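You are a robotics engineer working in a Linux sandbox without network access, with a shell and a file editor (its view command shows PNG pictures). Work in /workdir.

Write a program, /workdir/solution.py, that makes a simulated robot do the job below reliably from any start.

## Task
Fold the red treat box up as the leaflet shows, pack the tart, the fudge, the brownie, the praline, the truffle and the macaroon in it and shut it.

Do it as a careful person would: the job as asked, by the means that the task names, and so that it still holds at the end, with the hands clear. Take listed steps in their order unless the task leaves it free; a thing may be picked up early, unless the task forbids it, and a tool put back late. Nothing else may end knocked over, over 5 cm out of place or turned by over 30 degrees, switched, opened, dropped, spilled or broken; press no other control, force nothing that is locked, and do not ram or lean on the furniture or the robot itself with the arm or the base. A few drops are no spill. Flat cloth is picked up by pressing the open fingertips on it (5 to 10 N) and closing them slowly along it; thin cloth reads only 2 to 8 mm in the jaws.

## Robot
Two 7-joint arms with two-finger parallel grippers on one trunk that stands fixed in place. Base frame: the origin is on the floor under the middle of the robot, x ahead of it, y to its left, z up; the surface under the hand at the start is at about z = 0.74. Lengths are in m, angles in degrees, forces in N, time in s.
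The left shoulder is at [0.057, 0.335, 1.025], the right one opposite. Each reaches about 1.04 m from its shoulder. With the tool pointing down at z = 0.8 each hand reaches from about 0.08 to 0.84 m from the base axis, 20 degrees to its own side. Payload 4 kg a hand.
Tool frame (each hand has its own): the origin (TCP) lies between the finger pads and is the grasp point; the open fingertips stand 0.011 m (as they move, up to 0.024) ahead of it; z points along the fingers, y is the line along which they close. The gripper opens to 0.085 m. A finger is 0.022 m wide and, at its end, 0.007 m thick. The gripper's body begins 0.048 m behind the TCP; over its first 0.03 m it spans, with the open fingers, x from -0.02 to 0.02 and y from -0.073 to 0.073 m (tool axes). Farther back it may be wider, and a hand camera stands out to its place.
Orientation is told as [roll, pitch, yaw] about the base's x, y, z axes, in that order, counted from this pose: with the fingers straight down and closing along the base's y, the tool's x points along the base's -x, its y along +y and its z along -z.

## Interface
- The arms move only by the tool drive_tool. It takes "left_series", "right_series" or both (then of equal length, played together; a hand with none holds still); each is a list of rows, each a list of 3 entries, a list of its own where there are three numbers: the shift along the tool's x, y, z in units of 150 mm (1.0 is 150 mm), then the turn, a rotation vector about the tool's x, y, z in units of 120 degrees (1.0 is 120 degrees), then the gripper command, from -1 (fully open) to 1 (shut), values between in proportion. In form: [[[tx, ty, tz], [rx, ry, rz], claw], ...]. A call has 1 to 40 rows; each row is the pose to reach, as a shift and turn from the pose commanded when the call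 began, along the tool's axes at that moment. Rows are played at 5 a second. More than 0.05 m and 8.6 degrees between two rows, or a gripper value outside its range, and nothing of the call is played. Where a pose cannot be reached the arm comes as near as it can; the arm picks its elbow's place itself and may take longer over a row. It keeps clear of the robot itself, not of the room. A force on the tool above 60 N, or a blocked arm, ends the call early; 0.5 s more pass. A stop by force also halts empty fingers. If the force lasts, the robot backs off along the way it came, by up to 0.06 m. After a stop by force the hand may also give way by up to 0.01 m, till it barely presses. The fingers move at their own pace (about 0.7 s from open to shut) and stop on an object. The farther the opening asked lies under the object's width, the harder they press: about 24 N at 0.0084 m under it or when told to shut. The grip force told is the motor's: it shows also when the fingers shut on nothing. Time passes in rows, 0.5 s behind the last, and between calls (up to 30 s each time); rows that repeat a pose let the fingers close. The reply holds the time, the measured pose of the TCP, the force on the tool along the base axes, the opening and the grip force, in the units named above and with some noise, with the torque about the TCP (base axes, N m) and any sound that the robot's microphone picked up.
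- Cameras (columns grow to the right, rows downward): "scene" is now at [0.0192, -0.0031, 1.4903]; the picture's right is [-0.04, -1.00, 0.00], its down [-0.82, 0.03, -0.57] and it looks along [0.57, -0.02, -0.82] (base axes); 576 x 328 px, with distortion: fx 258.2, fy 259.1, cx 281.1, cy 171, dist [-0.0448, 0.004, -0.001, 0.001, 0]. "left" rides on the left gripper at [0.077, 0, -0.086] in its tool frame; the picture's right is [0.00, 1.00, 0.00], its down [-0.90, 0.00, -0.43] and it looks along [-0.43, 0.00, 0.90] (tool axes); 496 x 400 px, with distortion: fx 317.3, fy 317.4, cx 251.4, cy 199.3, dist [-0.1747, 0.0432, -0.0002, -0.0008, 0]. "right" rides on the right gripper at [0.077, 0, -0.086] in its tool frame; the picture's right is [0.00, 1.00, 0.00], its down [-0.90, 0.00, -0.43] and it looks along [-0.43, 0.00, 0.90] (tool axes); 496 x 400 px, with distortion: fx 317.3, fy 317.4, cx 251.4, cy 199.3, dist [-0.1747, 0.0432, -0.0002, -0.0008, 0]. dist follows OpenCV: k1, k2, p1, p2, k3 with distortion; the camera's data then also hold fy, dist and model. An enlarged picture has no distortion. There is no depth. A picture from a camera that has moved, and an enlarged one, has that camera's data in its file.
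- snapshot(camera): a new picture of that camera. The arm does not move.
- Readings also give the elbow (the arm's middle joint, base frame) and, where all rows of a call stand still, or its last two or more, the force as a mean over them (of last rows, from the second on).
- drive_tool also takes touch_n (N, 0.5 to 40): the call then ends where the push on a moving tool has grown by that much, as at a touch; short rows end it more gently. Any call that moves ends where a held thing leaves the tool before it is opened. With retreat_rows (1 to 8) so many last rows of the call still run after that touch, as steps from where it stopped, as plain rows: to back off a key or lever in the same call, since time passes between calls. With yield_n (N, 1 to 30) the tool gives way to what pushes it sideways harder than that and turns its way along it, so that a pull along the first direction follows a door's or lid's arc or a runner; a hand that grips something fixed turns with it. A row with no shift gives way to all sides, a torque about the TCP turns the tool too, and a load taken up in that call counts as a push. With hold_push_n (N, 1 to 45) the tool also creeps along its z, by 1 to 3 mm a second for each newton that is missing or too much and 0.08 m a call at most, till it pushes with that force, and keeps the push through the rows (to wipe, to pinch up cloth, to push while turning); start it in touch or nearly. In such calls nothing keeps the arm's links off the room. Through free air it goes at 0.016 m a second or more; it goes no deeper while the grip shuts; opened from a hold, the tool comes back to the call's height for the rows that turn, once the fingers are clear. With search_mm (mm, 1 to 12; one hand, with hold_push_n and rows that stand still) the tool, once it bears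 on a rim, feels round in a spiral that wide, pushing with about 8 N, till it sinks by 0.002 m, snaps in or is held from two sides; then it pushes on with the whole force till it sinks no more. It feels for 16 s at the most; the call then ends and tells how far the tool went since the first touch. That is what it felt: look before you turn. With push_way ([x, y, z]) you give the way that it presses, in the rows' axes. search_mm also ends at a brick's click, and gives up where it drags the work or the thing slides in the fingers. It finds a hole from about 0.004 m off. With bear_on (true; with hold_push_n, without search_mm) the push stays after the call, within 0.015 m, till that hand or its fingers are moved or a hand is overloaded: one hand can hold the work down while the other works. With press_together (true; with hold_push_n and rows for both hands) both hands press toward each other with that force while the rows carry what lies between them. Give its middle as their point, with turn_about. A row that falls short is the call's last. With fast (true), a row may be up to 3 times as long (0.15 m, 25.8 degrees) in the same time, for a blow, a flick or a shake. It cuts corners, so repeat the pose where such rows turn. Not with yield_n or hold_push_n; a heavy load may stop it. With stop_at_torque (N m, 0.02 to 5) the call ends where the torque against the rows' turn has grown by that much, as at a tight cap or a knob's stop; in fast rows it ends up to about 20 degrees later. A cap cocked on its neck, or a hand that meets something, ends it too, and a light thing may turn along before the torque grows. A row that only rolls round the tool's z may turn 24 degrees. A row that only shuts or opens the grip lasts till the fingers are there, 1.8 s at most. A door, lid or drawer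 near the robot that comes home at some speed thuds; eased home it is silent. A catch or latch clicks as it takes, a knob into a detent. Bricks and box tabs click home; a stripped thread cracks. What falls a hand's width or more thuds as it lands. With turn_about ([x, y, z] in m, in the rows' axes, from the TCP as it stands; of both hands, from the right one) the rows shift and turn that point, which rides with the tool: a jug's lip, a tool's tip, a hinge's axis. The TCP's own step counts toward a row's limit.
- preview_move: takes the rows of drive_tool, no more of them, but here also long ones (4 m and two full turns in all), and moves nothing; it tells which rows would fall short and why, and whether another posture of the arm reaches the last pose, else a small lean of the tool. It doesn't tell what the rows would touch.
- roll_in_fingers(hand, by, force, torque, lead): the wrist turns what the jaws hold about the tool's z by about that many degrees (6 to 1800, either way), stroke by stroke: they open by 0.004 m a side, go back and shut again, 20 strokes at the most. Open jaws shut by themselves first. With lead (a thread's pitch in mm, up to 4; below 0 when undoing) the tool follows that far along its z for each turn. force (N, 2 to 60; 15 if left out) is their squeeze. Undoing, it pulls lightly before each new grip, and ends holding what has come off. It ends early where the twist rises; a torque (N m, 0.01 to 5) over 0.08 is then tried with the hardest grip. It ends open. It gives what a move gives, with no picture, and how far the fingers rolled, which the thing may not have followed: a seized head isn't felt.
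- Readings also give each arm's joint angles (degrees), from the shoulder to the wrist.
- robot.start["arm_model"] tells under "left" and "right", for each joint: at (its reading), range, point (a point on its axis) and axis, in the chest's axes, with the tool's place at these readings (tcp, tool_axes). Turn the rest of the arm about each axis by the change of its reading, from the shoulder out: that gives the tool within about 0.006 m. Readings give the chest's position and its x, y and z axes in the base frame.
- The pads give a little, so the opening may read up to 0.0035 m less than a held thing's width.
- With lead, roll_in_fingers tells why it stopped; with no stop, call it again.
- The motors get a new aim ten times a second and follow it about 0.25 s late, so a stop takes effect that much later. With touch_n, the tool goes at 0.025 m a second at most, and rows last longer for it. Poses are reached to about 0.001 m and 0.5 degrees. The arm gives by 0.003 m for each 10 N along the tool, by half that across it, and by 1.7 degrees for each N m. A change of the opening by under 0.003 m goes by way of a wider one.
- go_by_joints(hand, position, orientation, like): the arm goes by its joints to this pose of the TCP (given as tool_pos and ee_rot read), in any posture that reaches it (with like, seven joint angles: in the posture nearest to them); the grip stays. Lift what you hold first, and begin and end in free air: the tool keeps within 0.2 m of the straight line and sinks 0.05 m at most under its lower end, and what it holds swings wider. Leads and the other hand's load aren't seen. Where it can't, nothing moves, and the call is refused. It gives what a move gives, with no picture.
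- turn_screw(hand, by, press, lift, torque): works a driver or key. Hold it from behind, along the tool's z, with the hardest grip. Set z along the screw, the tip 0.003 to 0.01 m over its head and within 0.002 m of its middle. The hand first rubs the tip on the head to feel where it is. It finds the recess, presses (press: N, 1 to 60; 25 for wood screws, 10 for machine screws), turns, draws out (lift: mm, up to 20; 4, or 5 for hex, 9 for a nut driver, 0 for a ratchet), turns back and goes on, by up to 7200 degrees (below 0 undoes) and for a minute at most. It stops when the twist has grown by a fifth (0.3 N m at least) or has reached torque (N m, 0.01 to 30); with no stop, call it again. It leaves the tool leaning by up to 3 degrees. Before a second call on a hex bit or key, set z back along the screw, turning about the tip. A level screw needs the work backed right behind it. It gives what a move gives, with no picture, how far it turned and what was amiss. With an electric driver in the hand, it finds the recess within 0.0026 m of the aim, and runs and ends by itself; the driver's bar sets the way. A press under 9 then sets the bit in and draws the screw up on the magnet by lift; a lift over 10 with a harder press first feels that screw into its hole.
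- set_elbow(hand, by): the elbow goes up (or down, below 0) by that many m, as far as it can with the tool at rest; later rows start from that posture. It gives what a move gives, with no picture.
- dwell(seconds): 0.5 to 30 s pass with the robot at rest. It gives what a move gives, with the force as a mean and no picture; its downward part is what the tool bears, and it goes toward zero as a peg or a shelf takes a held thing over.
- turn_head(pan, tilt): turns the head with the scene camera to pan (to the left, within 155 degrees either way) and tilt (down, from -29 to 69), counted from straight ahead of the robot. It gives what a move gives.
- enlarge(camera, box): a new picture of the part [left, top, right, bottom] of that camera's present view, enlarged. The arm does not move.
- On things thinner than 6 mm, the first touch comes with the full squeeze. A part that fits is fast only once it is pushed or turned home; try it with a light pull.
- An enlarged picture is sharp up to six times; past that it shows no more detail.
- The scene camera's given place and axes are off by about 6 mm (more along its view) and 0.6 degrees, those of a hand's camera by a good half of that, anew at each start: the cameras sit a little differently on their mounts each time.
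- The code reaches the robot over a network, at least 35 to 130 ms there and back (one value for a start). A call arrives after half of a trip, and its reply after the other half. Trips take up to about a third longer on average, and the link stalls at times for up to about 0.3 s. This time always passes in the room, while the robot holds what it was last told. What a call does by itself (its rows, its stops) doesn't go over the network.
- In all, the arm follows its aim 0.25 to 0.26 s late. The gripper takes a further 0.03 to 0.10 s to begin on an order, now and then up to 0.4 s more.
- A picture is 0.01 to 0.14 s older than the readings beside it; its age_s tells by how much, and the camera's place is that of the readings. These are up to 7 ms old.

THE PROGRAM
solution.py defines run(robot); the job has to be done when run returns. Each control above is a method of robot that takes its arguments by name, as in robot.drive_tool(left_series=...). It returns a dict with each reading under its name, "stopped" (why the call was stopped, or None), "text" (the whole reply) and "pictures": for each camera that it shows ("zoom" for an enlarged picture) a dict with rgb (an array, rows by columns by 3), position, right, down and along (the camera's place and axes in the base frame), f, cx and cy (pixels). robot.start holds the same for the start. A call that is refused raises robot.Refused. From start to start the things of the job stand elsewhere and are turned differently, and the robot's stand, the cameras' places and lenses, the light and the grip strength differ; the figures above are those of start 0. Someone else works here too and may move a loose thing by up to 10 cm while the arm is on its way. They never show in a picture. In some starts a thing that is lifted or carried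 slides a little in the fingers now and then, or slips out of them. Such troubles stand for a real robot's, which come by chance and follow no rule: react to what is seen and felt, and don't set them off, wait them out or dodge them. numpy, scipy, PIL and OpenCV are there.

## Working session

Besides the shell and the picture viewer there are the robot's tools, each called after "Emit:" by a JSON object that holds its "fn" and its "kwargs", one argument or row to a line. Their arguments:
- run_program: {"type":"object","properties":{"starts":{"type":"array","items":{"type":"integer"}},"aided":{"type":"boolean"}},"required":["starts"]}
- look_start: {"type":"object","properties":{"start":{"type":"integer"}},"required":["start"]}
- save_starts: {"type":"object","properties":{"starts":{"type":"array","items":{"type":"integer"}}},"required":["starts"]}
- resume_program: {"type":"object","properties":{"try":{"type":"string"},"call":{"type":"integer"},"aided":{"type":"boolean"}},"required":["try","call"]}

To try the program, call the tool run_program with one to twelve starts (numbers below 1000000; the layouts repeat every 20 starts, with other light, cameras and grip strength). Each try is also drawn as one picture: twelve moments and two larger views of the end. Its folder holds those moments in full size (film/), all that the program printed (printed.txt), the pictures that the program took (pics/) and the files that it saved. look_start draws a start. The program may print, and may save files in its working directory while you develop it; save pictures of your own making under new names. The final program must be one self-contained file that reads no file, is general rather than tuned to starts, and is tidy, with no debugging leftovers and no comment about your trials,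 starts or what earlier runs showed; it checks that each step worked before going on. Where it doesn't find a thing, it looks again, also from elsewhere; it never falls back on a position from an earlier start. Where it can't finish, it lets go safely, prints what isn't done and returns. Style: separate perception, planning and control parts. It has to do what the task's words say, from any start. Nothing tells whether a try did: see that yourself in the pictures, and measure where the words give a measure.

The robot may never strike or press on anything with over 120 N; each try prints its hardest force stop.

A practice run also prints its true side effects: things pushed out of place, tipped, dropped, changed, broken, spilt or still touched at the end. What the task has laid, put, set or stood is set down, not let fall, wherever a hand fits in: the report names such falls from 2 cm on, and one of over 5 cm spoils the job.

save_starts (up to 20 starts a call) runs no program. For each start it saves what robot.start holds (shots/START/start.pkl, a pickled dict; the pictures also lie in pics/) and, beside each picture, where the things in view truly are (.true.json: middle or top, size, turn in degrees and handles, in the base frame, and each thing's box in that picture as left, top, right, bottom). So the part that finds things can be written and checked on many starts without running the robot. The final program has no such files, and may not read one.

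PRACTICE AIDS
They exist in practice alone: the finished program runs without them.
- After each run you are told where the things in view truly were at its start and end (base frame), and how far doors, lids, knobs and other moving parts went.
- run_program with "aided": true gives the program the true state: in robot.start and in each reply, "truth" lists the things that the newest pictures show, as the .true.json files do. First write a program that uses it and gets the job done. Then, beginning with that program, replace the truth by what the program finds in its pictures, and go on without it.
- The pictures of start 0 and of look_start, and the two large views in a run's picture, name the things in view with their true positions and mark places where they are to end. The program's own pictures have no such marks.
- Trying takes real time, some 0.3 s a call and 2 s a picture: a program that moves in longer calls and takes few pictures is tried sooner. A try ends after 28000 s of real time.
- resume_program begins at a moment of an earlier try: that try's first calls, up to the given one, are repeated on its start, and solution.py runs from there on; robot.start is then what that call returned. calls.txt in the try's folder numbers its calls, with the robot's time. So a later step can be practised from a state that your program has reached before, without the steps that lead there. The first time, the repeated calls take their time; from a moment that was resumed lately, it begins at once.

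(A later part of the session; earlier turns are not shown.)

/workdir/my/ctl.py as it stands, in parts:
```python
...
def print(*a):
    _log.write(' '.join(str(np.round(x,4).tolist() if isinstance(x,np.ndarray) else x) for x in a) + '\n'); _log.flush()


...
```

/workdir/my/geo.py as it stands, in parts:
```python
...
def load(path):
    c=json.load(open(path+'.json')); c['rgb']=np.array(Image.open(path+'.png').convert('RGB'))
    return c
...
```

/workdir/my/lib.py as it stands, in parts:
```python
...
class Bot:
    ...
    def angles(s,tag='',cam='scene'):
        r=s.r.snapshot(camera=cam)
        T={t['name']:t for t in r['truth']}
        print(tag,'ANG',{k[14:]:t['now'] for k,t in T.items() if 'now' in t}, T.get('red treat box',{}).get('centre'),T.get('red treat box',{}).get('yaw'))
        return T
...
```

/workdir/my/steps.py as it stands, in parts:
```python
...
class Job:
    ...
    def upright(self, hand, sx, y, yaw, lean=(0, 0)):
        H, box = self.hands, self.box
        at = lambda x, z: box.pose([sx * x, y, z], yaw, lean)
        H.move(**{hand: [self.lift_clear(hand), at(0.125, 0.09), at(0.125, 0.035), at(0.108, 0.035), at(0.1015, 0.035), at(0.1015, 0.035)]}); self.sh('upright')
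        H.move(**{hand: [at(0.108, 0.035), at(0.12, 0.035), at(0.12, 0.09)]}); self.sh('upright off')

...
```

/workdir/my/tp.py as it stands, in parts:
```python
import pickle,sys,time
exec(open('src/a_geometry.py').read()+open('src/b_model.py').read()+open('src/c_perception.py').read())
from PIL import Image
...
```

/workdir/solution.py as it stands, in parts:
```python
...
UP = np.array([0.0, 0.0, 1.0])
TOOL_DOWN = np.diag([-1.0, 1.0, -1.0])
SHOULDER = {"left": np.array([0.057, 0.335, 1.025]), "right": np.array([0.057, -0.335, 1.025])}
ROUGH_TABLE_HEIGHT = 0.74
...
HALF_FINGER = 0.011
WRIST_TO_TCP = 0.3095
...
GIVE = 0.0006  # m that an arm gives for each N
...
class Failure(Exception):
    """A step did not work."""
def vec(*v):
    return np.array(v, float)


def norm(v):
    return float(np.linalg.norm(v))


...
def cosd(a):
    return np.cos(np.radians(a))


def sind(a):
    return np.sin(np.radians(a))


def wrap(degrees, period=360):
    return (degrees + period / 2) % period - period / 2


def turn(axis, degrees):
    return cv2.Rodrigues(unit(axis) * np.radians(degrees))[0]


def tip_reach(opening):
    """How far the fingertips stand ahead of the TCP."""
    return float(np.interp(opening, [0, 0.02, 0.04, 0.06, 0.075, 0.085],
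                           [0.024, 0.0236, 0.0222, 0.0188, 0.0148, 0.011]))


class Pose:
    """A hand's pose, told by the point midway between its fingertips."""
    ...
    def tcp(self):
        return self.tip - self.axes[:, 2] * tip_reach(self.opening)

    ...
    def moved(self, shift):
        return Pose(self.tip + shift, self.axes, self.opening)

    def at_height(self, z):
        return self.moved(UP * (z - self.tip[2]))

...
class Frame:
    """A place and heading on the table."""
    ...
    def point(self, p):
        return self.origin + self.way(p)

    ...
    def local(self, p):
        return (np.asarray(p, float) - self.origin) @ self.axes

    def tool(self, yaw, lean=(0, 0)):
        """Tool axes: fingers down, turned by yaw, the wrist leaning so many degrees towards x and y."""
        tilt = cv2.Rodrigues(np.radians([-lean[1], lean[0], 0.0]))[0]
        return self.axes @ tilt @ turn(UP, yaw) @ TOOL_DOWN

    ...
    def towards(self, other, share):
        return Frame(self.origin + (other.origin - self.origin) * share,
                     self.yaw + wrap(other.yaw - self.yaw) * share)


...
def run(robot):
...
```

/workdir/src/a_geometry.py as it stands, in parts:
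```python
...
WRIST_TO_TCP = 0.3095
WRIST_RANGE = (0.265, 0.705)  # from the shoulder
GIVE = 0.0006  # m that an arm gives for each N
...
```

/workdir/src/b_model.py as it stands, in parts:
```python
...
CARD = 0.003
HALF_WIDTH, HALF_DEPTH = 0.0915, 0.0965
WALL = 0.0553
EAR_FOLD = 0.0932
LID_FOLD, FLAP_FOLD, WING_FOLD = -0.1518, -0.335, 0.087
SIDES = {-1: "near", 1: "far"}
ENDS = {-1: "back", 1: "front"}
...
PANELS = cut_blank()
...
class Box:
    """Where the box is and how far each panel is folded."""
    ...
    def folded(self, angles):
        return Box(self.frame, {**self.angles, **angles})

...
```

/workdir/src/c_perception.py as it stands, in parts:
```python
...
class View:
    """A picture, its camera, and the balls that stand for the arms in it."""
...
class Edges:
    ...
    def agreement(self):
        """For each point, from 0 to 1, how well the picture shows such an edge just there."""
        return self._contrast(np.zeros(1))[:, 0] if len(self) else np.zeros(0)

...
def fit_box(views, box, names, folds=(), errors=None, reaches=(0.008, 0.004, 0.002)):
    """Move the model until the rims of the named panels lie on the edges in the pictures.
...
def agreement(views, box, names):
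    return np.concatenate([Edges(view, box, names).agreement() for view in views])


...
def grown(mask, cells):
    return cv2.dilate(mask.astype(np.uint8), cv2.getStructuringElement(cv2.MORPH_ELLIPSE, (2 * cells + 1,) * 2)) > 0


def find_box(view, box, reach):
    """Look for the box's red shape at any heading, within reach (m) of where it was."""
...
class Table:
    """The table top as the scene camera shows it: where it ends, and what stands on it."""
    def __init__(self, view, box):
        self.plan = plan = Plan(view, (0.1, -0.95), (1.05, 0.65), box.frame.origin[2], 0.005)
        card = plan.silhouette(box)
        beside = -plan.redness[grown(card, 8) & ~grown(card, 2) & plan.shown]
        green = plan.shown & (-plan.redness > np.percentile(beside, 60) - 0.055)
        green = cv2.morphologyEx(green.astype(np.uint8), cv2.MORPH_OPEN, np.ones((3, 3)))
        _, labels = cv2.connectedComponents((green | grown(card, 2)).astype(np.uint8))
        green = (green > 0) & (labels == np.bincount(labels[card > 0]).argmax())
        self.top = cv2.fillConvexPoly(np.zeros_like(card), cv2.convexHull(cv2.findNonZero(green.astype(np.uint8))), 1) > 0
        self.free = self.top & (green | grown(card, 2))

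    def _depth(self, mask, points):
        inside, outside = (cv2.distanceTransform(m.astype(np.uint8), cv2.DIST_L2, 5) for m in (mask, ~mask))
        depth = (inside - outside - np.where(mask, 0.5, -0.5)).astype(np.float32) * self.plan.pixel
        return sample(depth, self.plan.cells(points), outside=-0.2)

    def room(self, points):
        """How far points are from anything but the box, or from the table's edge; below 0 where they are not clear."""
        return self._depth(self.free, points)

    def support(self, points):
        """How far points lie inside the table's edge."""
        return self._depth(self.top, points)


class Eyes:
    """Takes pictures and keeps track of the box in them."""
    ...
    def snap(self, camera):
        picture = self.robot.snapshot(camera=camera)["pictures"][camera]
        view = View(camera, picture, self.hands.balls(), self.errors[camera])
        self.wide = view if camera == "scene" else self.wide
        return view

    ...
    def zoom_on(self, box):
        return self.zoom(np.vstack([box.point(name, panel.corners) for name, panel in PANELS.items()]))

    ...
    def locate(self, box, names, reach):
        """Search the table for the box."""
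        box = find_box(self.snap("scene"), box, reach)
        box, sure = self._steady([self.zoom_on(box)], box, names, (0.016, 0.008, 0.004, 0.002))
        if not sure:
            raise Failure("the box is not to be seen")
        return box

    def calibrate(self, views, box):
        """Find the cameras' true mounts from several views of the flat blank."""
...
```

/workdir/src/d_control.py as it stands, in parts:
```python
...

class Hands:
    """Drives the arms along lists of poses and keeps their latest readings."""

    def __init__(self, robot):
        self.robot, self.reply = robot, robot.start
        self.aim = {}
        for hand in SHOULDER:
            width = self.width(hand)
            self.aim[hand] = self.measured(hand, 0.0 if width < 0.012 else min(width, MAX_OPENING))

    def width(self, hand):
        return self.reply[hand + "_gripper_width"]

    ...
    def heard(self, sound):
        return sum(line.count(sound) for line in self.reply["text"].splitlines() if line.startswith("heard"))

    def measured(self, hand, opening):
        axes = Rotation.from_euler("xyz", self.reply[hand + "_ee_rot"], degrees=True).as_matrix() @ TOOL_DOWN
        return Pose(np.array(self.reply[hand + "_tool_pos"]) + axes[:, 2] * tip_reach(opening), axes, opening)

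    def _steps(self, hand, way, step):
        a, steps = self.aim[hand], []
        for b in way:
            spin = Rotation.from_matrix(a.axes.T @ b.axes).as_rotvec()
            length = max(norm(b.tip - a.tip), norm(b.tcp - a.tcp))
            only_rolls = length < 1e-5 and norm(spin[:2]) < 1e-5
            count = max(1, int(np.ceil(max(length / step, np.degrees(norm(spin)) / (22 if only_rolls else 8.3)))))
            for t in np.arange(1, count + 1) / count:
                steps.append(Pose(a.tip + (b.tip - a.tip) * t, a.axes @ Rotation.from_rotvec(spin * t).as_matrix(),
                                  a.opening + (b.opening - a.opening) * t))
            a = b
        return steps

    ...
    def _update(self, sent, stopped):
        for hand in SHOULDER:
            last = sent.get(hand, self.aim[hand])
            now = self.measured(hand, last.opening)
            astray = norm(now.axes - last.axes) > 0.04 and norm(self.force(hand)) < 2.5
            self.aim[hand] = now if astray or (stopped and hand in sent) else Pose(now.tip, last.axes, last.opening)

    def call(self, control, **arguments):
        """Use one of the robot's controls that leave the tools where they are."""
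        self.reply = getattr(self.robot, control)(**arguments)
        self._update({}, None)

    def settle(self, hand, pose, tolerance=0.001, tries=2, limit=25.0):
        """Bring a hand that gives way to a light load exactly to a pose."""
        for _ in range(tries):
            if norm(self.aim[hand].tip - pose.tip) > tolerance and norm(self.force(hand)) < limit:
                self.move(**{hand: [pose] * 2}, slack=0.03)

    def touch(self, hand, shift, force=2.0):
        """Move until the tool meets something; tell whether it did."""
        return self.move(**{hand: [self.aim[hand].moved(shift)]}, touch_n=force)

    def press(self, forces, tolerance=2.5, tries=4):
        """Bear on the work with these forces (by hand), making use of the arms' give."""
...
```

View /workdir/my/m1.png

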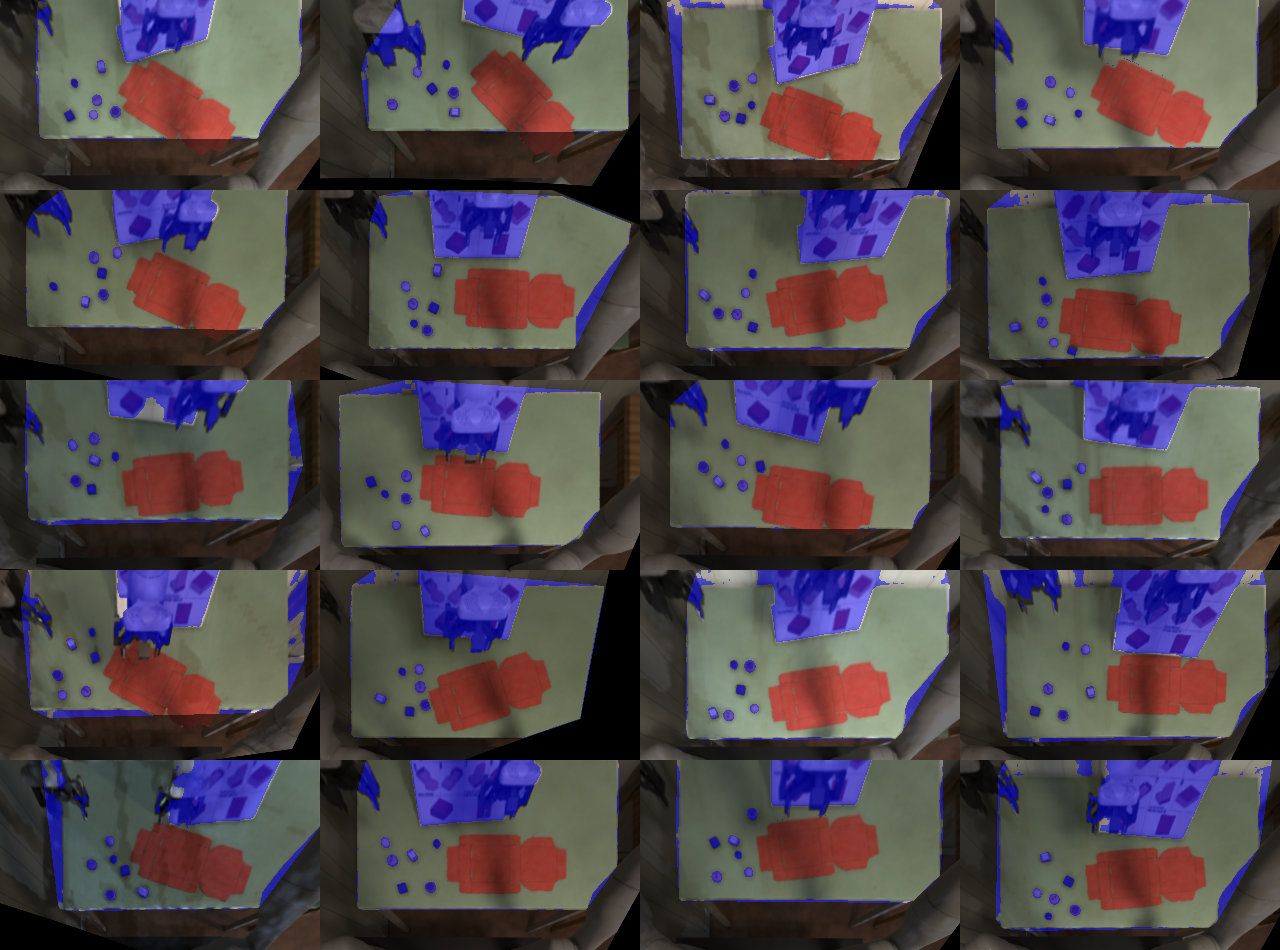

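```bash
cd /workdir && python3 - <<'E'
s=open('src/c_perception.py').read()
old=s[s.index("        green = plan.shown & (-plan.redness"):s.index("    def _depth(self")]
new='''        green = plan.shown & (-plan.redness > np.percentile(beside, 60) - 0.05)
        broad = cv2.morphologyEx((green | grown(card, 2)).astype(np.uint8), cv2.MORPH_OPEN, np.ones((9, 9)))
        labels = cv2.connectedComponents(broad)[1]
        whole = green & (labels == np.bincount(labels[card > 0]).argmax())
        self.top = cv2.fillConvexPoly(np.zeros_like(card), cv2.convexHull(cv2.findNonZero(whole.astype(np.uint8))), 1) > 0
        self.free = self.top & (green | grown(card, 2))

'''
open('src/c_perception.py','w').write(s.replace(old,new))
s=open('src/d_control.py').read()
s=s.replace('''class Hands:
''','''EASY_POSTURE = [0, 25, 0, 90, 0, 65, 0]


class Hands:
''')
s=s.replace('''    def _steps(self, hand, way, step):''','''    def balls(self):
        """Balls (middle and radius) that together cover both arms."""
        balls = []
        for hand, pose in self.aim.items():
            half, elbow = self.width(hand) / 2, np.array(self.reply[hand + "_elbow"])
            finger = [(0.008, half + 0.006, 0.015), (0.024, half + 0.007, 0.016), (0.04, half + 0.01, 0.019),
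                      (0.06, half + 0.017, 0.023), (0.085, half / 2 + 0.032, 0.031)]
            balls += [(*pose.behind(up, y=side * out), radius) for up, out, radius in finger for side in (-1, 1)]
            balls.append((*pose.behind(0.128, x=0.072), 0.036))
            for a, b in ((pose.behind(0.135), pose.wrist), (pose.wrist, elbow), (elbow, SHOULDER[hand])):
                balls += [(*middle, 0.064) for middle in np.linspace(a, b, 7)]
        return balls

    def _steps(self, hand, way, step):''')
s=s.replace('''    def settle(self''','''    def swing(self, hand, pose):
        """Go to a pose in free air, into the posture with the elbow up."""
        orientation = Rotation.from_matrix(pose.axes @ TOOL_DOWN).as_euler("xyz", degrees=True)
        try:
            self.reply = self.robot.go_by_joints(hand=hand, position=pose.tcp.tolist(),
                                                 orientation=orientation.tolist(), like=EASY_POSTURE)
            self._update({hand: pose.opened(self.aim[hand].opening)}, self.reply["stopped"])
        except self.robot.Refused:
            halfway = turn(UP, -90 if hand == "left" else 90) @ pose.axes
            self.move(**{hand: [Pose(pose.tip, halfway), pose]})
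            self.call("set_elbow", hand=hand, by=0.2)

    def settle(self''')
open('src/e_control.py','w').write(s)
E
rm src/d_control.py
cat > src/d_planning.py <<'E'
# ======================================================================================
# Planning (box axes, unless a Frame or Pose is returned)
# ======================================================================================

LID = LID_FOLD - FLAP_FOLD
BEST_PLACE = vec(0.47, -0.17)


def lean_in_reach(hand, frame, points, lean=(0, 0), ease=(1.0, 1.0)):
    """The lean nearest to the wished one at which a hand reaches these points; ease weighs a change along x and y."""
    extra = np.stack(np.meshgrid(*[np.arange(-30.0, 31.0)] * 2), axis=-1).reshape(-1, 2)
    tilts = np.radians(extra + lean)
    size = np.linalg.norm(tilts, axis=1, keepdims=True)
    ups = frame.way(np.hstack([tilts * np.sinc(size / np.pi), np.cos(size)]))
    wrists = frame.point(np.atleast_2d(points))[:, None] + ups * (WRIST_TO_TCP + tip_reach(0))
    spans = np.linalg.norm(wrists - SHOULDER[hand], axis=-1)
    misses = np.abs(spans - np.clip(spans, *WRIST_RANGE)).max(axis=0)
    return extra[np.argmin(misses * 5000 + np.linalg.norm(extra / ease, axis=1))] + lean


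def tip_droop(lean):
    """How much lower than its middle a leaning fingertip's corner is."""
    return HALF_FINGER * sind(abs(lean[0])) + 0.0075 * sind(abs(lean[1]))


def choose_work_place(table, box):
    """Where the blank lies on the table, in reach of both hands and with room for them around it."""
    needs = [(*point[:2], 0.012) for panel in PANELS.values() for point in panel.rim[::12]]
    needs += [(-0.163, 0.03, 0.012), (0.0, 0.232, 0.024), (0.18, 0.15, 0.005)]
    needs += [(0.215, y, 0.008) for y in np.linspace(-0.28, 0.06, 6)]
    needs = np.array(needs)
    places = np.stack(np.meshgrid(np.arange(0.36, 0.63, 0.005), np.arange(-0.42, -0.04, 0.01)), axis=-1).reshape(-1, 2)
    options = []
    for yaw in (-6, -3, 0, 3, 6):
        spots = places[:, None] + needs[:, :2] @ turn(UP, yaw)[:2, :2].T
        crowding = np.maximum(needs[:, 2] - table.room(spots), 0).max(axis=1)
        costs = (crowding / 0.002) ** 2 + np.sum(((places - BEST_PLACE) / (0.05, 0.06)) ** 2, axis=1) + (yaw / 3) ** 2
        options.append((costs.min(), yaw, places[costs.argmin()]))
    _, yaw, place = min(options, key=lambda option: option[0])
    return Frame([*place, box.frame.origin[2]], yaw)


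class Flap:
    """A panel whose parent lies flat, and the fingertip's places when folding it up."""

    def __init__(self, name, along):
        panel = PANELS[name]
        self.out, self.length = panel.out, panel.length
        self.fold = self.out * (panel.corners[0] @ self.out) + np.abs(np.cross(self.out, UP)) * along
        self.yaw = 180 if abs(self.out[0]) > 0.5 else 90

    def beside(self, gap, height):
        return self.fold + self.out * (self.length + HALF_FINGER + gap) + UP * height

    def behind(self, angle):
        """Against the panel's outer face, near its free edge, when it stands at that angle."""
        if angle < 90:
            out, up = self.length * cosd(angle), max(0.001, self.length * sind(angle) - 0.013)
        else:
            out, up = (self.length - 0.013) * vec(cosd(angle), sind(angle))
        return (self.fold + self.out * (out + HALF_FINGER + CARD / 2 * sind(angle))
                + UP * (up + CARD / 2 * (1 - min(0, cosd(angle)))))

    def lean(self, hand, frame):
        ease = 1 - 0.8 * np.abs(self.out[:2])
        return lean_in_reach(hand, frame, [self.beside(0.01, 0), self.behind(150)], ease=ease)


def behind_ear(frame, hand, sx, sy, angle, lean):
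    """The fingertip low on the outer face of an ear that is turned in by that angle."""
    normal = vec(sx * cosd(angle), sy * sind(angle), 0)
    spot = vec(sx * (HALF_WIDTH + 0.001 - 0.042 * sind(angle)), sy * (EAR_FOLD + 0.042 * cosd(angle)),
               0.008 + 0.006 * sind(max(angle, 0)))
    spot += normal * (CARD / 2 + HALF_FINGER * abs(cosd(angle)) + 0.0075 * abs(sind(angle)))
    return frame.pose(spot, lean=lean_in_reach(hand, frame, spot, lean + 10 * normal[:2], 1 - 0.7 * np.abs(normal[:2])))


def astride_front(frame, inner, outer, height, lean):
    """The jaws astride the front wall, their tips at these distances from the box's middle."""
    opening = max(0.0, outer - inner) / cosd(lean[1])
    height += HALF_FINGER * sind(abs(lean[0])) / 2 - opening / 2 * sind(lean[1])
    return frame.pose([0, (inner + outer) / 2, height], lean=lean, opening=opening)


def holding_flap(frame, rise, opening, depth=0.025):
    """The jaws astride the lid's flap, the back wall and the lid being raised as one by that angle."""
    end = vec(0, -HALF_DEPTH, CARD / 2) + (WALL + LID) * vec(0, -cosd(rise), sind(rise))
    spot = end + (PANELS["flap"].length - depth) * vec(0, -cosd(rise + 82), sind(rise + 82))
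    return frame.pose(spot, lean=(0, rise * 0.85 - 8), opening=opening)


LID_LEAN = 35


def under_lid_end(frame, rise):
    """The leaning finger under the lid's end, the back wall and the lid being raised as one."""
    end = vec(0, -HALF_DEPTH, CARD / 2) + (WALL + LID) * vec(0, -cosd(rise), sind(rise))
    spot = end + 0.025 * vec(0, sind(LID_LEAN), -cosd(LID_LEAN)) - 0.0125 * vec(0, cosd(LID_LEAN), sind(LID_LEAN))
    return frame.pose(spot, 90, (0, -LID_LEAN))


def on_lid(frame, swing, radius):
    """The fingertip on the lid's outer face, so far from its fold; swing is 90 upright and 180 shut."""
    rise = min(swing, 90)
    fold = vec(0, -HALF_DEPTH - WALL * cosd(rise), CARD / 2 + WALL * sind(rise))
    gap = CARD / 2 + HALF_FINGER * abs(sind(swing + LID_LEAN))
    spot = fold + radius * vec(0, -cosd(swing), sind(swing)) - gap * vec(0, sind(swing), cosd(swing))
    return frame.pose(spot, 90, (0, -LID_LEAN))


E
cat > src/f_job.py <<'E'
# ======================================================================================
# The job
# ======================================================================================

REST = {"left": (0.40, 0.29, 0.27), "right": (0.36, -0.55, 0.27)}
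OVER_WALLS = 0.09
FRONT = ("front wall", "wall top", "inner wall")


class Job:
    def __init__(self, robot):
        self.hands = Hands(robot)
        self.eyes = Eyes(robot, self.hands)
        self.box = Box(Frame([0.5, -0.15, ROUGH_TABLE_HEIGHT], 0))
        self.table = None

    @property
    def frame(self):
        return self.box.frame

    # ---------------------------------------------------------------- means

    def survey(self, search=None, *hands):
        self.box = self.eyes.survey(self.box, search or {}, hands)

    def move(self, hand, *poses, **options):
        return self.hands.move(**{hand: list(poses)}, **options)

    def raised(self, pose, height=OVER_WALLS):
        return pose.at_height(max(pose.tip[2], self.frame.origin[2] + height))

    def way_to(self, hand, pose, height=OVER_WALLS):
        """Up, across and down to a pose."""
        return [self.raised(self.hands.aim[hand], height), self.raised(pose, height), pose]

    def rest_pose(self, hand):
        return Frame([0, 0, self.frame.origin[2]], 0).pose(REST[hand])

    def hold(self, hand, spot, lean):
        """Set a fingertip on a flat part of the box and press it to the table."""
        for _ in range(3):
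            tilt = lean_in_reach(hand, self.frame, [*spot, 0], lean)
            self.move(hand, *self.way_to(hand, self.frame.pose([*spot, OVER_WALLS], lean=tilt))[:2])
            self.survey(None, hand)
            if norm(self.frame.local(self.hands.aim[hand].tip)[:2] - spot) < 0.015:
                down = self.frame.pose([*spot, CARD + tip_droop(tilt) - 0.001], lean=tilt)
                self.move(hand, self.raised(down), down.moved(UP * 0.01), down)
                return
        raise Failure("the box does not keep still")

    def bear(self, hand, sideways=(0, 0), force=32.0):
        """Bear down with the holding hand, leaning against a push that is to come."""
        span = norm(self.hands.aim[hand].wrist - SHOULDER[hand])
        force = min(force, float(np.interp(span, [0.55, 0.68], [32, 27])))
        self.hands.press({hand: self.frame.way([*sideways, -force])})
        self.move(hand, self.hands.aim[hand], push=-UP * force, bear_on=True)

    def let_go(self, hand):
        self.hands.press({hand: np.zeros(3)}, tolerance=4.0)
        self.move(hand, self.hands.aim[hand].moved(UP * 0.015), self.raised(self.hands.aim[hand]), slack=0.04)

    # ---------------------------------------------------------------- getting ready

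    def find_blank(self):
        hands, eyes = self.hands, self.eyes
        for hand in ("right", "left"):
            hands.swing(hand, self.rest_pose(hand))
        hands.call("turn_head", pan=-4, tilt=57)
        for attempt in range(3):
            try:
                self.box = eyes.locate(self.box, list(PANELS), 0.35)
                self.box = eyes.calibrate(self.look_over_blank(), self.box)
                self.table = Table(eyes.wide, self.box)
                return
            except Failure:
                if attempt == 2:
                    raise
                hands.move(**{hand: self.way_to(hand, self.rest_pose(hand).moved(UP * 0.04)) for hand in REST})

    def look_over_blank(self):
        """Views of the blank from the head and from both hands; the table's height is felt as well."""
        hands, views = self.hands, [self.eyes.zoom_on(self.box)]
        for height, turned in ((0.22, 90), (0.13, 0)):
            poses = {}
            for hand, side, y in (("left", 1, 0.12), ("right", -1, -0.19)):
                lean = lean_in_reach(hand, self.frame, [0, y, height])
                poses[hand] = self.frame.pose([0, y, height], 180 - side * turned - self.frame.yaw, lean)
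            hands.move(**{hand: [pose] for hand, pose in poses.items()})
            views += [self.eyes.snap(hand) for hand in poses]
        self.move("right", hands.aim["right"].at_height(self.frame.origin[2] + 0.02))
        if not hands.touch("right", -UP * 0.04):
            raise Failure("the table is not where it seems to be")
        pose = hands.aim["right"]
        height = pose.tip[2] - np.abs(pose.axes[2, :2]) @ (HALF_FINGER, 0.0075) - CARD + 0.0005
        self.box = Box(Frame([*self.frame.origin[:2], height], self.frame.yaw))
        return views

    def slide_blank(self):
        """Draw the blank with two fingertips to where there is room to fold it."""
        goal = choose_work_place(self.table, self.box)
        for _ in range(5):
            if norm(self.frame.origin - goal.origin) < 0.008 and abs(wrap(self.frame.yaw - goal.yaw)) < 2.5:
                return
            self.drag(goal)
            self.box = self.eyes.locate(self.box, list(PANELS), 0.2)
        if norm(self.frame.origin - goal.origin) > 0.025:
            raise Failure("the blank does not slide")

    def drag(self, goal):
        hands, frame = self.hands, self.frame
        drawn_back = Frame(frame.point([0, min(0.0, frame.local(goal.origin)[1]) / 2, 0]), frame.yaw)
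        path = [frame, drawn_back] + [drawn_back.towards(goal, share) for share in np.linspace(0, 1, 7)[1:]]
        backs = np.array([[0, y, 0] for y in (-0.28, -0.25, -0.22, -0.19, -0.12)])
        back = backs[np.argmax(np.append(self.table.support(frame.point(backs))[:-1] > 0.04, True))]
        ways = {}
        for hand, spot, side in (("left", vec(0, 0.18, 0), 1), ("right", back, -1)):
            lean = lean_in_reach(hand, goal, goal.local([step.point(spot) for step in path]), (-8, 10 * side))
            spot = spot + UP * (CARD + tip_droop(lean) - 0.001)
            ways[hand] = [Pose(step.point(spot), goal.tool(180, lean)) for step in path]
        hands.move(**{hand: self.way_to(hand, way[0], 0.05) for hand, way in ways.items()})
        hands.press({hand: -UP * DRAG_FORCE for hand in ways})
        hands.move(**{hand: [pose.at_height(hands.aim[hand].tip[2]) for pose in way[1:]] for hand, way in ways.items()},
                   step=0.02, slack=0.04)
        hands.press({hand: np.zeros(3) for hand in ways}, tolerance=4.0)
        hands.move(**{hand: [hands.aim[hand].moved(UP * 0.015), self.raised(hands.aim[hand], 0.12)] for hand in ways},
                   slack=0.04)

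    # ---------------------------------------------------------------- folding

    def pry(self, hand, spot, out, yaw, lean, radius, top, push):
        """Raise a flat panel a little by the friction of a fingertip that presses against its edge."""
        hands, inward = self.hands, -self.frame.way(out)
        self.move(hand, *self.way_to(hand, self.frame.pose(spot + UP * (0.005 + tip_droop(lean)), yaw, lean)))
        hands.touch(hand, -UP * 0.008)
        self.move(hand, *[hands.aim[hand].moved(-UP * min(0.0005 * row, 0.0015)) for row in range(1, 7)], push=inward * push)
        start = hands.aim[hand].moved(UP * max(0.0, hands.force(hand)[2]) * GIVE / 2)
        arc = [start.moved(radius * (inward * (1 - cosd(a)) + UP * sind(a))) for a in np.linspace(0, top, 7)]
        self.move(hand, *arc, push=(inward * cosd(top / 3) - UP * sind(top / 3)) * push)
        start = hands.aim[hand]
        off = -inward * ((spot - self.frame.local(start.tip)) @ out + 0.002)
        self.move(hand, *[start.moved(off * share - UP * 0.006 * share) for share in (0.35, 0.7, 1.0, 1.0)], slack=0.03)

    def crease(self, flap, angle):
        """Fold a panel far over and keep it there, so that it springs back to upright."""
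        lean = flap.lean("right", self.frame)

        def at(point):
            return self.frame.pose(point + UP * tip_droop(lean) / 2, flap.yaw, lean)

        way = [at(flap.behind(a)) for a in np.linspace(15, angle, 10)]
        start = [at(flap.beside(0.008, 0.014)), at(flap.beside(0.004, 0.003))]
        if norm(self.hands.aim["right"].tip - start[0].tip) > 0.02:
            start.insert(0, start[0].at_height(self.hands.aim["right"].tip[2]))
        self.move("right", *start, *way, slack=0.02)
        self.hands.settle("right", way[-1], tries=3)
        self.hands.call("dwell", seconds=5)
        self.move("right", *way[:-5:-1], at(flap.fold + flap.out * 0.035 + UP * 0.05), at(flap.fold + flap.out * 0.05 + UP * OVER_WALLS))

    def fold_up(self, name, pry_along, crease_along, angle, enough):
        """With the left hand holding its parent down, stand a panel up with the right one."""
        flap = Flap(name, pry_along)
        ears = {ear: (-30, 15) for ear, panel in PANELS.items() if panel.parent == name}
        push = 14.0
        for _ in range(7):
            if self.box.angles[name] < 8:
                self.bear("left", flap.out[:2] * push / 2)
                self.pry("right", flap.beside(0.006, 0), flap.out, flap.yaw, flap.lean("right", self.frame),
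                         flap.length, 42, push)
                self.survey({name: (0, 45)}, "right")
                push = min(push + 2, 18)
            else:
                self.crease(Flap(name, crease_along), angle)
                self.survey({name: (0, 110), **ears}, "right")
                angle += 3
            if self.box.angles[name] >= enough:
                return
        raise Failure("the %s does not stay up" % name)

    def fold_sides(self):
        self.hold("left", (0, 0.058), (-10, 22))
        for side in SIDES.values():
            self.fold_up(side + " side", 0.03, -0.04, 148, 79)

    def fold_ear(self, hand, sx, sy, lean=(0, 0)):
        name = "%s %s ear" % (SIDES[sx], ENDS[sy])
        for last in (162, 166, 170):
            def at(*angles):
                return [behind_ear(self.frame, hand, sx, sy, angle, lean) for angle in angles]

            first = min(-30.0, self.box.angles[name] - 20) if self.box.angles[name] < 40 else self.box.angles[name] - 35
            self.move(hand, *self.way_to(hand, *at(first)), *at(*np.linspace(first, last, 11)[1:]), *at(last))
            self.move(hand, *at(140, 110, 80, 50), self.raised(*at(50)))
            self.survey({SIDES[sx] + " side": (70, 100), name: (-30, 130)}, hand)
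            if self.box.angles[name] >= 72:
                return
        raise Failure("the %s does not stay in" % name)

    def straighten_side(self, sx):
        """Nudge a side that leans out, since it would lift its ear into the way of the inner wall."""
        name = SIDES[sx] + " side"
        for x in (0.1015, 0.099):
            if self.box.angles[name] >= 86.5:
                return
            lean = lean_in_reach("left", self.frame, [sx * 0.125, 0.07, 0.035], (0, 12), (0.4, 1.0))
            x -= sx * 0.021 * np.tan(np.radians(lean[0])) * (sx * lean[0] < 0)
            off, on = (self.frame.pose([sx * out, 0.07, 0.035], lean=lean) for out in (x + 0.023, x))
            self.move("left", *self.way_to("left", off), on, on)
            self.move("left", off, self.raised(off))
            self.survey({name: (70, 100)}, "left")

    def fold_ears(self):
        self.bear("left", force=20.0)
        for sx in (1, -1):
            self.fold_ear("right", sx, -1)
        self.let_go("left")
        self.move("left", self.frame.pose([0, 0.16, 0.1], lean=(0, 10)))
        self.hold("right", (0, -0.056), (0, -20))
        self.bear("right", force=20.0)
        for sx, lean in ((1, (-8, 8)), (-1, (0, 0))):
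            self.fold_ear("left", sx, 1, lean)
            self.straighten_side(sx)

    def catch_front(self):
        """Pry the end of the inner wall off the table."""
        end = PANELS["inner wall"].corners[2, 1]
        for push in (14.0, 15.0, 16.5, 18.0):
            self.bear("right", (0, push / 2))
            self.pry("left", vec(0, end + HALF_FINGER + 0.006, 0), vec(0, 1, 0), 270, (0, 0), 0.06, 48, push)
            self.box = self.box.folded(dict.fromkeys(FRONT, 0.0))
            self.survey({"front wall": (0, 15), "wall top": (0, 15), "inner wall": (-10, 30)}, "left")
            if self.box.point("inner wall", [0, end, 0])[2] - self.frame.origin[2] > 0.009:
                return
        raise Failure("the front wall does not come off the table")

    def raise_front(self):
        def at(angle, roll=90, lag=0.018):
            spot = [0, HALF_DEPTH + 0.108 * cosd(angle) + 0.0105 + (90 - roll) * 0.00006, max(0.003, 0.112 * sind(angle) - lag)]
            return self.frame.pose(spot, 180 + roll, lean_in_reach("left", self.frame, spot, ease=(1.0, 0.7)))

        self.move("left", self.frame.pose([0, 0.231, 0.02], 270), self.frame.pose([0, 0.2245, 0.003], 270),
                  *[at(angle) for angle in (11, 15, 20, 26, 32, 40, 48, 56)],
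                  at(64, 65, 0.022), at(72, 40, 0.027), at(79, 15, 0.032), at(84, 0, 0.036))

    def roll_inner_wall(self):
        """Turn the inner wall over the ears with the jaws as a fork, pinch it home and press its tabs in."""
        hands, frame = self.hands, self.frame
        along = lean_in_reach("left", frame, [0, 0.085, 0.01], ease=(1.0, 0.01))[0]

        def jaws(inner, outer, height, lean=0):
            return astride_front(frame, inner, outer, height, (along, lean))

        over = [(0.104 - 0.026 * sind(a), 0.056 + 0.026 * cosd(a)) for a in np.linspace(10, 55, 4)]
        self.move("left", *[jaws(y, y, z, 20) for y, z in over])
        for way in ([(0.0785, 0.0925, 0.071, 20), (0.0745, 0.1075, 0.070, 20), (0.0725, 0.1075, 0.067, 20)],
                    [(0.0715, 0.1055, 0.063, 20), (0.0715, 0.1055, 0.059, 20)],
                    [(0.0715, 0.1015, 0.057, 20), (0.0715, 0.1015, 0.055, 20)],
                    [(0.0715, 0.1005, 0.051, 18), (0.0715, 0.1005, 0.049, 18)],
                    [(0.0715, 0.0995, 0.043, 14), (0.0715, 0.0995, 0.041, 14)],
                    [(0.0695, 0.0985, 0.033, 9), (0.0665, 0.0985, 0.025, 4), (0.0645, 0.0985, 0.019), (0.0645, 0.0985, 0.016)],
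                    [(0.0685, 0.098, 0.011), (0.0725, 0.098, 0.011)],
                    [(0.0785, 0.0975, 0.011)] + [(0.0895, 0.0895, 0.012)] * 4):
            self.move("left", *[jaws(*stage) for stage in way], slack=0.025)
        for _ in range(4):
            if hands.width("left") > 0.012:
                self.move("left", *[hands.aim["left"].moved(frame.way([0, 0.004, 0.002]))] * 3, slack=0.025)
        palm_on_wall = frame.pose([0, 0.0915, 0.024], lean=(-40, 0))
        self.move("left", frame.pose([0, 0.0915, 0.016], lean=(min(along, -15), 0)), palm_on_wall, palm_on_wall, slack=0.03)
        clicks = hands.heard("click")
        for force in (25, 38, 44):
            if clicks < 2:
                self.move("left", *[hands.aim["left"]] * 5, push=-UP * force)
                clicks += hands.heard("click")
        hands.press({"left": np.zeros(3)})
        return clicks >= 2

    def fold_front(self):
        self.catch_front()
        self.raise_front()
        if not self.roll_inner_wall():
            raise Failure("the inner wall's tabs do not click home")
        self.box = self.box.folded({"front wall": 90.0, "wall top": 82.0, "inner wall": 98.0,
                                    "near front ear": 90.0, "far front ear": 90.0})
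        self.let_go("right")
        self.survey()
        shift = self.frame.way([0, np.clip(-0.06 - self.frame.origin[1], 0, 0.11), 0])
        self.move("left", self.hands.aim["left"].moved(shift), step=0.02)
        self.box = Box(Frame(self.frame.origin + shift, self.frame.yaw), self.box.angles)
        opened = self.hands.aim["left"].opened(0.03)
        self.move("left", opened, opened, opened.moved(UP * 0.005), slack=0.03)
        self.hands.move(left=[self.raised(opened)], right=[self.frame.pose([-0.1, -0.34, 0.1])])

    def fold_wings(self):
        self.hold("left", (0, -0.2), (-10, 22))
        for side in SIDES.values():
            self.fold_up(side + " wing", -0.24, -0.29, 144, 79)
        self.move("right", self.frame.pose([0.1, -0.35, 0.1]))
        self.fold_up("flap", 0, 0, 143, 77)

    def raise_back(self):
        """Lift the lid by its flap until a finger fits under it, then push it up till the back wall stands."""
        self.let_go("left")
        self.hold("left", (0, 0.02), (0, 15))
        self.bear("left", force=20.0)
        for _ in range(3):
            frame = self.frame
            self.move("right", *self.way_to("right", holding_flap(frame, 0, 0.04, -0.04)), holding_flap(frame, 0, 0.04))
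            self.move("right", *[holding_flap(frame, 0, 0)] * 3)
            self.move("right", *[holding_flap(frame, rise, 0) for rise in np.linspace(10, 60, 6)])
            self.hands.call("dwell", seconds=3)
            self.move("right", *[holding_flap(frame, rise, 0) for rise in (50, 40, 30)])
            self.move("right", *[holding_flap(frame, 30, 0.04)] * 3, holding_flap(frame, 30, 0.04, -0.02))
            self.move("right", frame.pose([0, -0.33, 0.18], 135), frame.pose([0, -0.39, 0.12], 90, (0, -LID_LEAN)))
            self.survey({"back wall": (0, 40), "lid": (-20, 20), "flap": (60, 100)}, "right")
            if self.lid_rise() > 9:
                break
        else:
            raise Failure("the lid does not come off the table")
        self.move("right", self.frame.pose([0, -0.365, 0.02], 90, (0, -LID_LEAN)))
        up = [under_lid_end(self.frame, rise) for rise in (9, 16, 22, 30, 40, 50, 58)]
        up += [on_lid(self.frame, swing, 0.158) for swing in (65, 75, 85, 95)]
        self.move("right", *up)
        self.hands.call("dwell", seconds=3)
        self.move("right", *up[-2:1:-1], self.frame.pose([0, -0.39, 0.06], 90, (0, -LID_LEAN)))
        self.survey({"back wall": (10, 80), "lid": (-25, 30)}, "right")
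        if self.box.angles["back wall"] < 20:
            raise Failure("the back wall does not stay raised")
        self.let_go("left")

    def lid_rise(self):
        """How steeply the lid's end is seen from the foot of the back wall."""
        end = self.frame.local(self.box.point("lid", [0, FLAP_FOLD, CARD / 2]))
        return np.degrees(np.arctan2(end[2] - CARD / 2, -HALF_DEPTH - end[1]))

    # ---------------------------------------------------------------- shutting

    def shut_lid(self):
        """The right hand swings the lid over; the left one keeps the box from sliding and tucks the flap in."""
        self.survey({"back wall": (10, 80), "lid": (-25, 30)})
        frame = self.frame

        def left(y, z, lean):
            return frame.pose([0, y, z], lean=(0, lean))

        self.move("left", *self.way_to("left", left(0.125, 0.075, 30)), left(0.114, 0.04, 30), left(0.1055, 0.04, 30))
        self.move("right", *[under_lid_end(frame, rise) for rise in (22, 30, 38, 48, 58)],
                  *[on_lid(frame, swing, 0.158) for swing in (65, 75, 85)],
                  *[on_lid(frame, *stage) for stage in ((95, 0.14), (105, 0.11), (115, 0.085))])
        self.move("right", *[on_lid(frame, *stage) for stage in ((124, 0.075), (133, 0.07), (142, 0.06), (150, 0.055), (158, 0.05))
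                             for _ in range(2)])
        self.box = self.box.folded({"back wall": 90.0, "near back ear": 90.0, "far back ear": 90.0})
        self.survey({"lid": (40, 80), "flap": (60, 100)})
        self.move("left", left(0.128, 0.045, 25), left(0.1235, 0.066, 25), *[left(y, 0.066, 25) for y in (0.1035, 0.0935, 0.0855, 0.0855)])
        self.move("right", *[on_lid(frame, swing, 0.05) for swing in (164, 164, 168, 168, 172, 172)], slack=0.025)
        self.move("left", left(0.0985, 0.068, 25), left(0.16, 0.08, 25))
        self.move("right", on_lid(frame, 176, 0.05), on_lid(frame, 176, 0.05), slack=0.025)
        self.hands.press({"right": np.zeros(3)})
        self.move("right", self.hands.aim["right"].moved(UP * 0.03), on_lid(frame, 168, 0.15), on_lid(frame, 176, 0.15), slack=0.025)
        self.move("right", *[self.hands.aim["right"]] * 8, push=-UP * 8)
        self.hands.call("dwell", seconds=4)
        self.let_go("right")
        self.hands.move(**{hand: self.way_to(hand, self.rest_pose(hand)) for hand in REST})
        self.survey({"lid": (40, 95)})


DRAG_FORCE = 20.0
E
cat > src/dev.py <<'E'
# ---------------- dev only
import pickle, traceback, time as _time
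_log = open('log.txt', 'w')
def log(*a):
    _log.write(' '.join(str(np.round(x,4).tolist() if isinstance(x,np.ndarray) else x) for x in a) + '\n'); _log.flush()
SH={'right side':'near side','left side':'far side','right front ear':'near front ear','left front ear':'far front ear','right back ear':'near back ear','left back ear':'far back ear','right lid wing':'near wing','left lid wing':'far wing','lid flap':'flap'}
def ab(n): return n if ' ' not in n else ''.join(w[0] for w in n.split()) + ('g' if 'wing' in n else '')
def T_of(r): return {SH.get(n,n):t for t in r.get('truth',[]) or [] for n in [t['name'].replace('red treat box ','').replace('red treat ','')]}
def fmt(v,k=1): return ','.join(f'{x*k:.0f}' for x in v)
class Proxy:
    def __init__(s, robot, n=0): s.r, s.n, s.start, s.Refused, s.truth = robot, n, robot.start, robot.Refused, T_of(robot.start); s.fresh = dict(s.truth)
    def __getattr__(s, name):
        def f(**k):
            r = getattr(s.r, name)(**k); s.n += 1
            if name in ('snapshot', 'enlarge'): s.fresh.update(T_of(r))
            else: s.fresh = T_of(r)
            s.truth.update(T_of(r))
            return r
        return f
def install(J, P):
    H = J.hands; count = [0]
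    def state(tag):
        f = J.frame; T = P.fresh
        hs = ' '.join(f"{h[0].upper()}({fmt(f.local(H.aim[h].tip),1000)})F({fmt(H.force(h)@f.axes)})" + (f"w{H.width(h)*1000:.0f}" if H.width(h) > .002 else '') for h in SHOULDER)
        an = ' '.join(f"{ab(k)}={t['now']:.0f}" for k, t in sorted(T.items()) if 'now' in t and abs(t['now']) > 1)
        b = f"box({fmt(f.local(T['box']['centre'])[:2],1000)},{wrap(T['box']['yaw']-180-f.yaw):.0f})" if 'box' in T else ''
        extra = [l for l in H.reply['text'].split('\n') if l and not l.startswith(('time', 'left', 'right', 'chest', 'head'))]
        log(f"  {tag} #{P.n} t{H.reply['time']:.0f} {hs} | {an} {b}", *extra)
    def wrapm(name):
        old = getattr(H, name)
        def f(*a, **k):
            import inspect
            tag = next((x.function for x in inspect.stack(0)[1:] if x.function not in ('move', 'f', 'w', '<listcomp>', '<dictcomp>')), '?')
            try: return old(*a, **k)
            finally: state(tag)
        setattr(H, name, f)
    for n in ('move', 'call', 'swing'): wrapm(n)
    old = J.eyes.survey; snaps = []
    for n in ('snap', 'zoom'):
        def mk(o):
            def w(*a, **k):
                v = o(*a, **k); snaps.append(v); return v
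            return w
        setattr(J.eyes, n, mk(getattr(J.eyes, n)))
    def survey(box, search, hands=()):
        snaps.clear(); t = _time.process_time(); new = None
        try:
            new = old(box, search, hands); return new
        finally:
            count[0] += 1; T = P.fresh
            pk = lambda b: (b.frame.origin, b.frame.yaw, b.angles)
            pickle.dump(dict(views=[(v.camera, v.picture, v.arms, J.eyes.errors[v.camera]) for v in snaps], box=pk(box), new=new and pk(new), search=search, truth=T, wide=(J.eyes.wide.picture, J.eyes.errors['scene'])), open(f'sv{count[0]:02d}.pkl', 'wb'))
            if new:
                f = new.frame
                an = ' '.join(f"{ab(k)}={a:.0f}" + (f"/{T[k]['now']:.0f}" if k in T and abs(T[k]['now'] - a) > 2 else '' if k in T else '?') for k, a in sorted(new.angles.items()) if abs(a) > 1 or k in search or abs(T.get(k, {}).get('now', 0)) > 2)
                b = f"err({fmt(f.local(T['box']['centre'])[:2],1000)},{wrap(T['box']['yaw']-180-f.yaw):.1f})" if 'box' in T else ''
                m = agreement(snaps, new, list(PANELS))
                log(f"SV{count[0]} #{P.n} moved({fmt(box.frame.local(f.origin)[:2],1000)},{f.yaw-box.frame.yaw:.1f}) {b} {an} ag {m.mean():.2f}/{len(m)} pics {len(snaps)} cpu {_time.process_time()-t:.1f}")
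    J.eyes.survey = survey
    J.state = state
def dev_run(robot, steps, resume=None):
    P = Proxy(robot, resume['n'] if resume else 0); J = Job(P); install(J, P); H = J.hands
    if resume:
        J.eyes.errors = {c: np.array(e) for c, e in resume['errors'].items()}
        J.box = Box(Frame(*resume['frame']), resume['angles']); J.eyes.snap('scene')
        for h, (ax, op) in resume['aim'].items(): H.aim[h] = Pose(H.measured(h, op).tip, np.array(ax), op)
        for k, v in resume.get('extra', {}).items(): setattr(J, k, v)
    try:
        for s in steps:
            r = H.reply
            log('STEP', s if isinstance(s, str) else s.__name__, '#%d' % P.n, 't%.0f' % r['time'], 'at', fmt(J.frame.origin, 1000), '%.1f' % J.frame.yaw, 'J', fmt(r['left_joint angles']), fmt(r['right_joint angles']))
            open('states.txt', 'a').write(repr(dict(step=s if isinstance(s, str) else s.__name__, n=P.n, errors={c: e.tolist() for c, e in J.eyes.errors.items()}, frame=(J.frame.origin.tolist(), J.frame.yaw), angles={k: float(a) for k, a in J.box.angles.items()}, aim={h: (H.aim[h].axes.tolist(), float(H.aim[h].opening)) for h in SHOULDER})) + '\n')
            getattr(J, s)() if isinstance(s, str) else s(J)
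        log('DONE t%.0f' % H.reply['time'], 'at', fmt(J.frame.origin, 1000), '%.1f' % J.frame.yaw)
    except Exception as e:
        log('FAIL', repr(e), ' <- '.join(f'{f.name}:{f.lineno}' for f in traceback.extract_tb(e.__traceback__)[::-1] if f.name not in ('f', 'move', 'w')), 'J', fmt(H.reply['left_joint angles']), fmt(H.reply['right_joint angles']))
E
cat > src/mk.sh <<'E'
#!/bin/bash
# usage: mk.sh "python list of steps" [run_dir step [nth]]
cd /workdir
cat src/a_*.py src/b_*.py src/c_*.py src/d_*.py src/e_*.py src/f_*.py src/dev.py > solution.py
[ -f my/extra.py ] && cat my/extra.py >> solution.py
R=None
if [ -n "$2" ]; then R=$(grep "'step': '$3'" runs/$2/states.txt | head -1); echo "resume $2 call $(echo $R | grep -o "'n': [0-9]*")"; fi
printf "\n\ndef run(robot):\n    dev_run(robot, $1, %s)\n" "$R" >> solution.py
python3 -m py_compile solution.py
E
chmod +x src/mk.sh; src/mk.sh "['find_blank','slide_blank','fold_sides']" && python3 - <<'E'
__name__='x'
exec(open('my/tp.py').read()); exec(open('src/d_planning.py').read())
for s in range(20):
    st=pickle.load(open(f'shots/{s}/start.pkl','rb'))
    v=View('scene',st['pictures']['scene'],[],np.zeros(6)); t=time.time()
    box=find_box(v,Box(Frame((.5,-.15,.74),0)),.35)
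    box=fit_box([v],box,list(PANELS),reaches=(.016,.008))
    T=Table(v,box); t=time.time(); g=choose_work_place(T,box)
    print(s,np.round(box.frame.origin[:2],2),round(box.frame.yaw),'->',np.round(g.origin[:2],3),g.yaw,round(time.time()-t,2), Flap('near side',.03).lean('right',g),Flap('far side',.03).lean('right',g))
E
```

```text
0 [ 0.55 -0.17] -31 -> [ 0.535 -0.2  ] 0.0 0.06 [0. 0.] [0. 0.]
1 [ 0.59 -0.31] -46 -> [ 0.565 -0.29 ] 6.0 0.05 [0. 0.] [0. 0.]
2 [ 0.43 -0.18] -20 -> [ 0.43 -0.2 ] 0.0 0.05 [0. 0.] [0. 0.]
3 [ 0.56 -0.23] -25 -> [ 0.505 -0.22 ] 0.0 0.04 [0. 0.] [0. 0.]
4 [ 0.55 -0.21] -24 -> [ 0.53 -0.17] -3.0 0.04 [0. 0.] [0. 0.]
5 [ 0.5  -0.24] -3 -> [ 0.485 -0.2  ] 0.0 0.05 [0. 0.] [0. 0.]
6 [ 0.48 -0.21] 11 -> [ 0.455 -0.17 ] 0.0 0.04 [0. 0.] [0. 0.]
7 [ 0.39 -0.07] -7 -> [ 0.4  -0.17] 0.0 0.04 [0. 0.] [0. 0.]
8 [ 0.52 -0.18] 6 -> [ 0.525 -0.18 ] 0.0 0.05 [0. 0.] [0. 0.]
9 [ 0.52 -0.07] -5 -> [ 0.445 -0.17 ] 0.0 0.04 [0. 0.] [0. 0.]
10 [ 0.45 -0.13] -9 -> [ 0.485 -0.17 ] 0.0 0.04 [0. 0.] [0. 0.]
11 [ 0.47 -0.21] 1 -> [ 0.47 -0.17] 0.0 0.04 [0. 0.] [0. 0.]
12 [ 0.5  -0.09] -28 -> [ 0.525 -0.31 ] 0.0 0.04 [0. 0.] [0. 0.]
13 [ 0.42 -0.12] 17 -> [ 0.415 -0.16 ] 0.0 0.04 [0. 0.] [0. 0.]
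14 [ 0.4  -0.22] 9 -> [ 0.465 -0.17 ] 0.0 0.04 [0. 0.] [0. 0.]
15 [ 0.47 -0.3 ] -2 -> [ 0.39 -0.28] 0.0 0.05 [ 1. 21.] [0. 0.]
16 [ 0.56 -0.23] -18 -> [ 0.505 -0.27 ] 0.0 0.05 [0. 0.] [0. 0.]
17 [ 0.52 -0.2 ] 0 -> [ 0.48 -0.17] 0.0 0.05 [0. 0.] [0. 0.]
18 [ 0.6  -0.16] 7 -> [ 0.525 -0.17 ] 0.0 0.05 [0. 0.] [0. 0.]
19 [ 0.45 -0.2 ] 5 -> [ 0.43 -0.19] 0.0 0.04 [0. 0.] [0. 0.]
```

```bash
cd /workdir && sed -i 's/WRIST_RANGE = (0.265/WRIST_RANGE = (0.255/' src/a_geometry.py && cat > my/p.sh <<'E'
#!/bin/bash
# p.sh [run number] [grep pattern] [start]
n=${1:-$(ls /workdir/runs | sort | tail -1 | cut -c1-3)}
for d in /workdir/runs/${n}_start${3:-*}; do echo "== $(basename $d)"; grep -E "${2:-^(STEP|SV|FAIL|DONE|NOTE)}" $d/log.txt | cut -c1-${W:-210}; done
E
src/mk.sh "['find_blank','slide_blank','fold_sides']"
```

```text
(no output)
```

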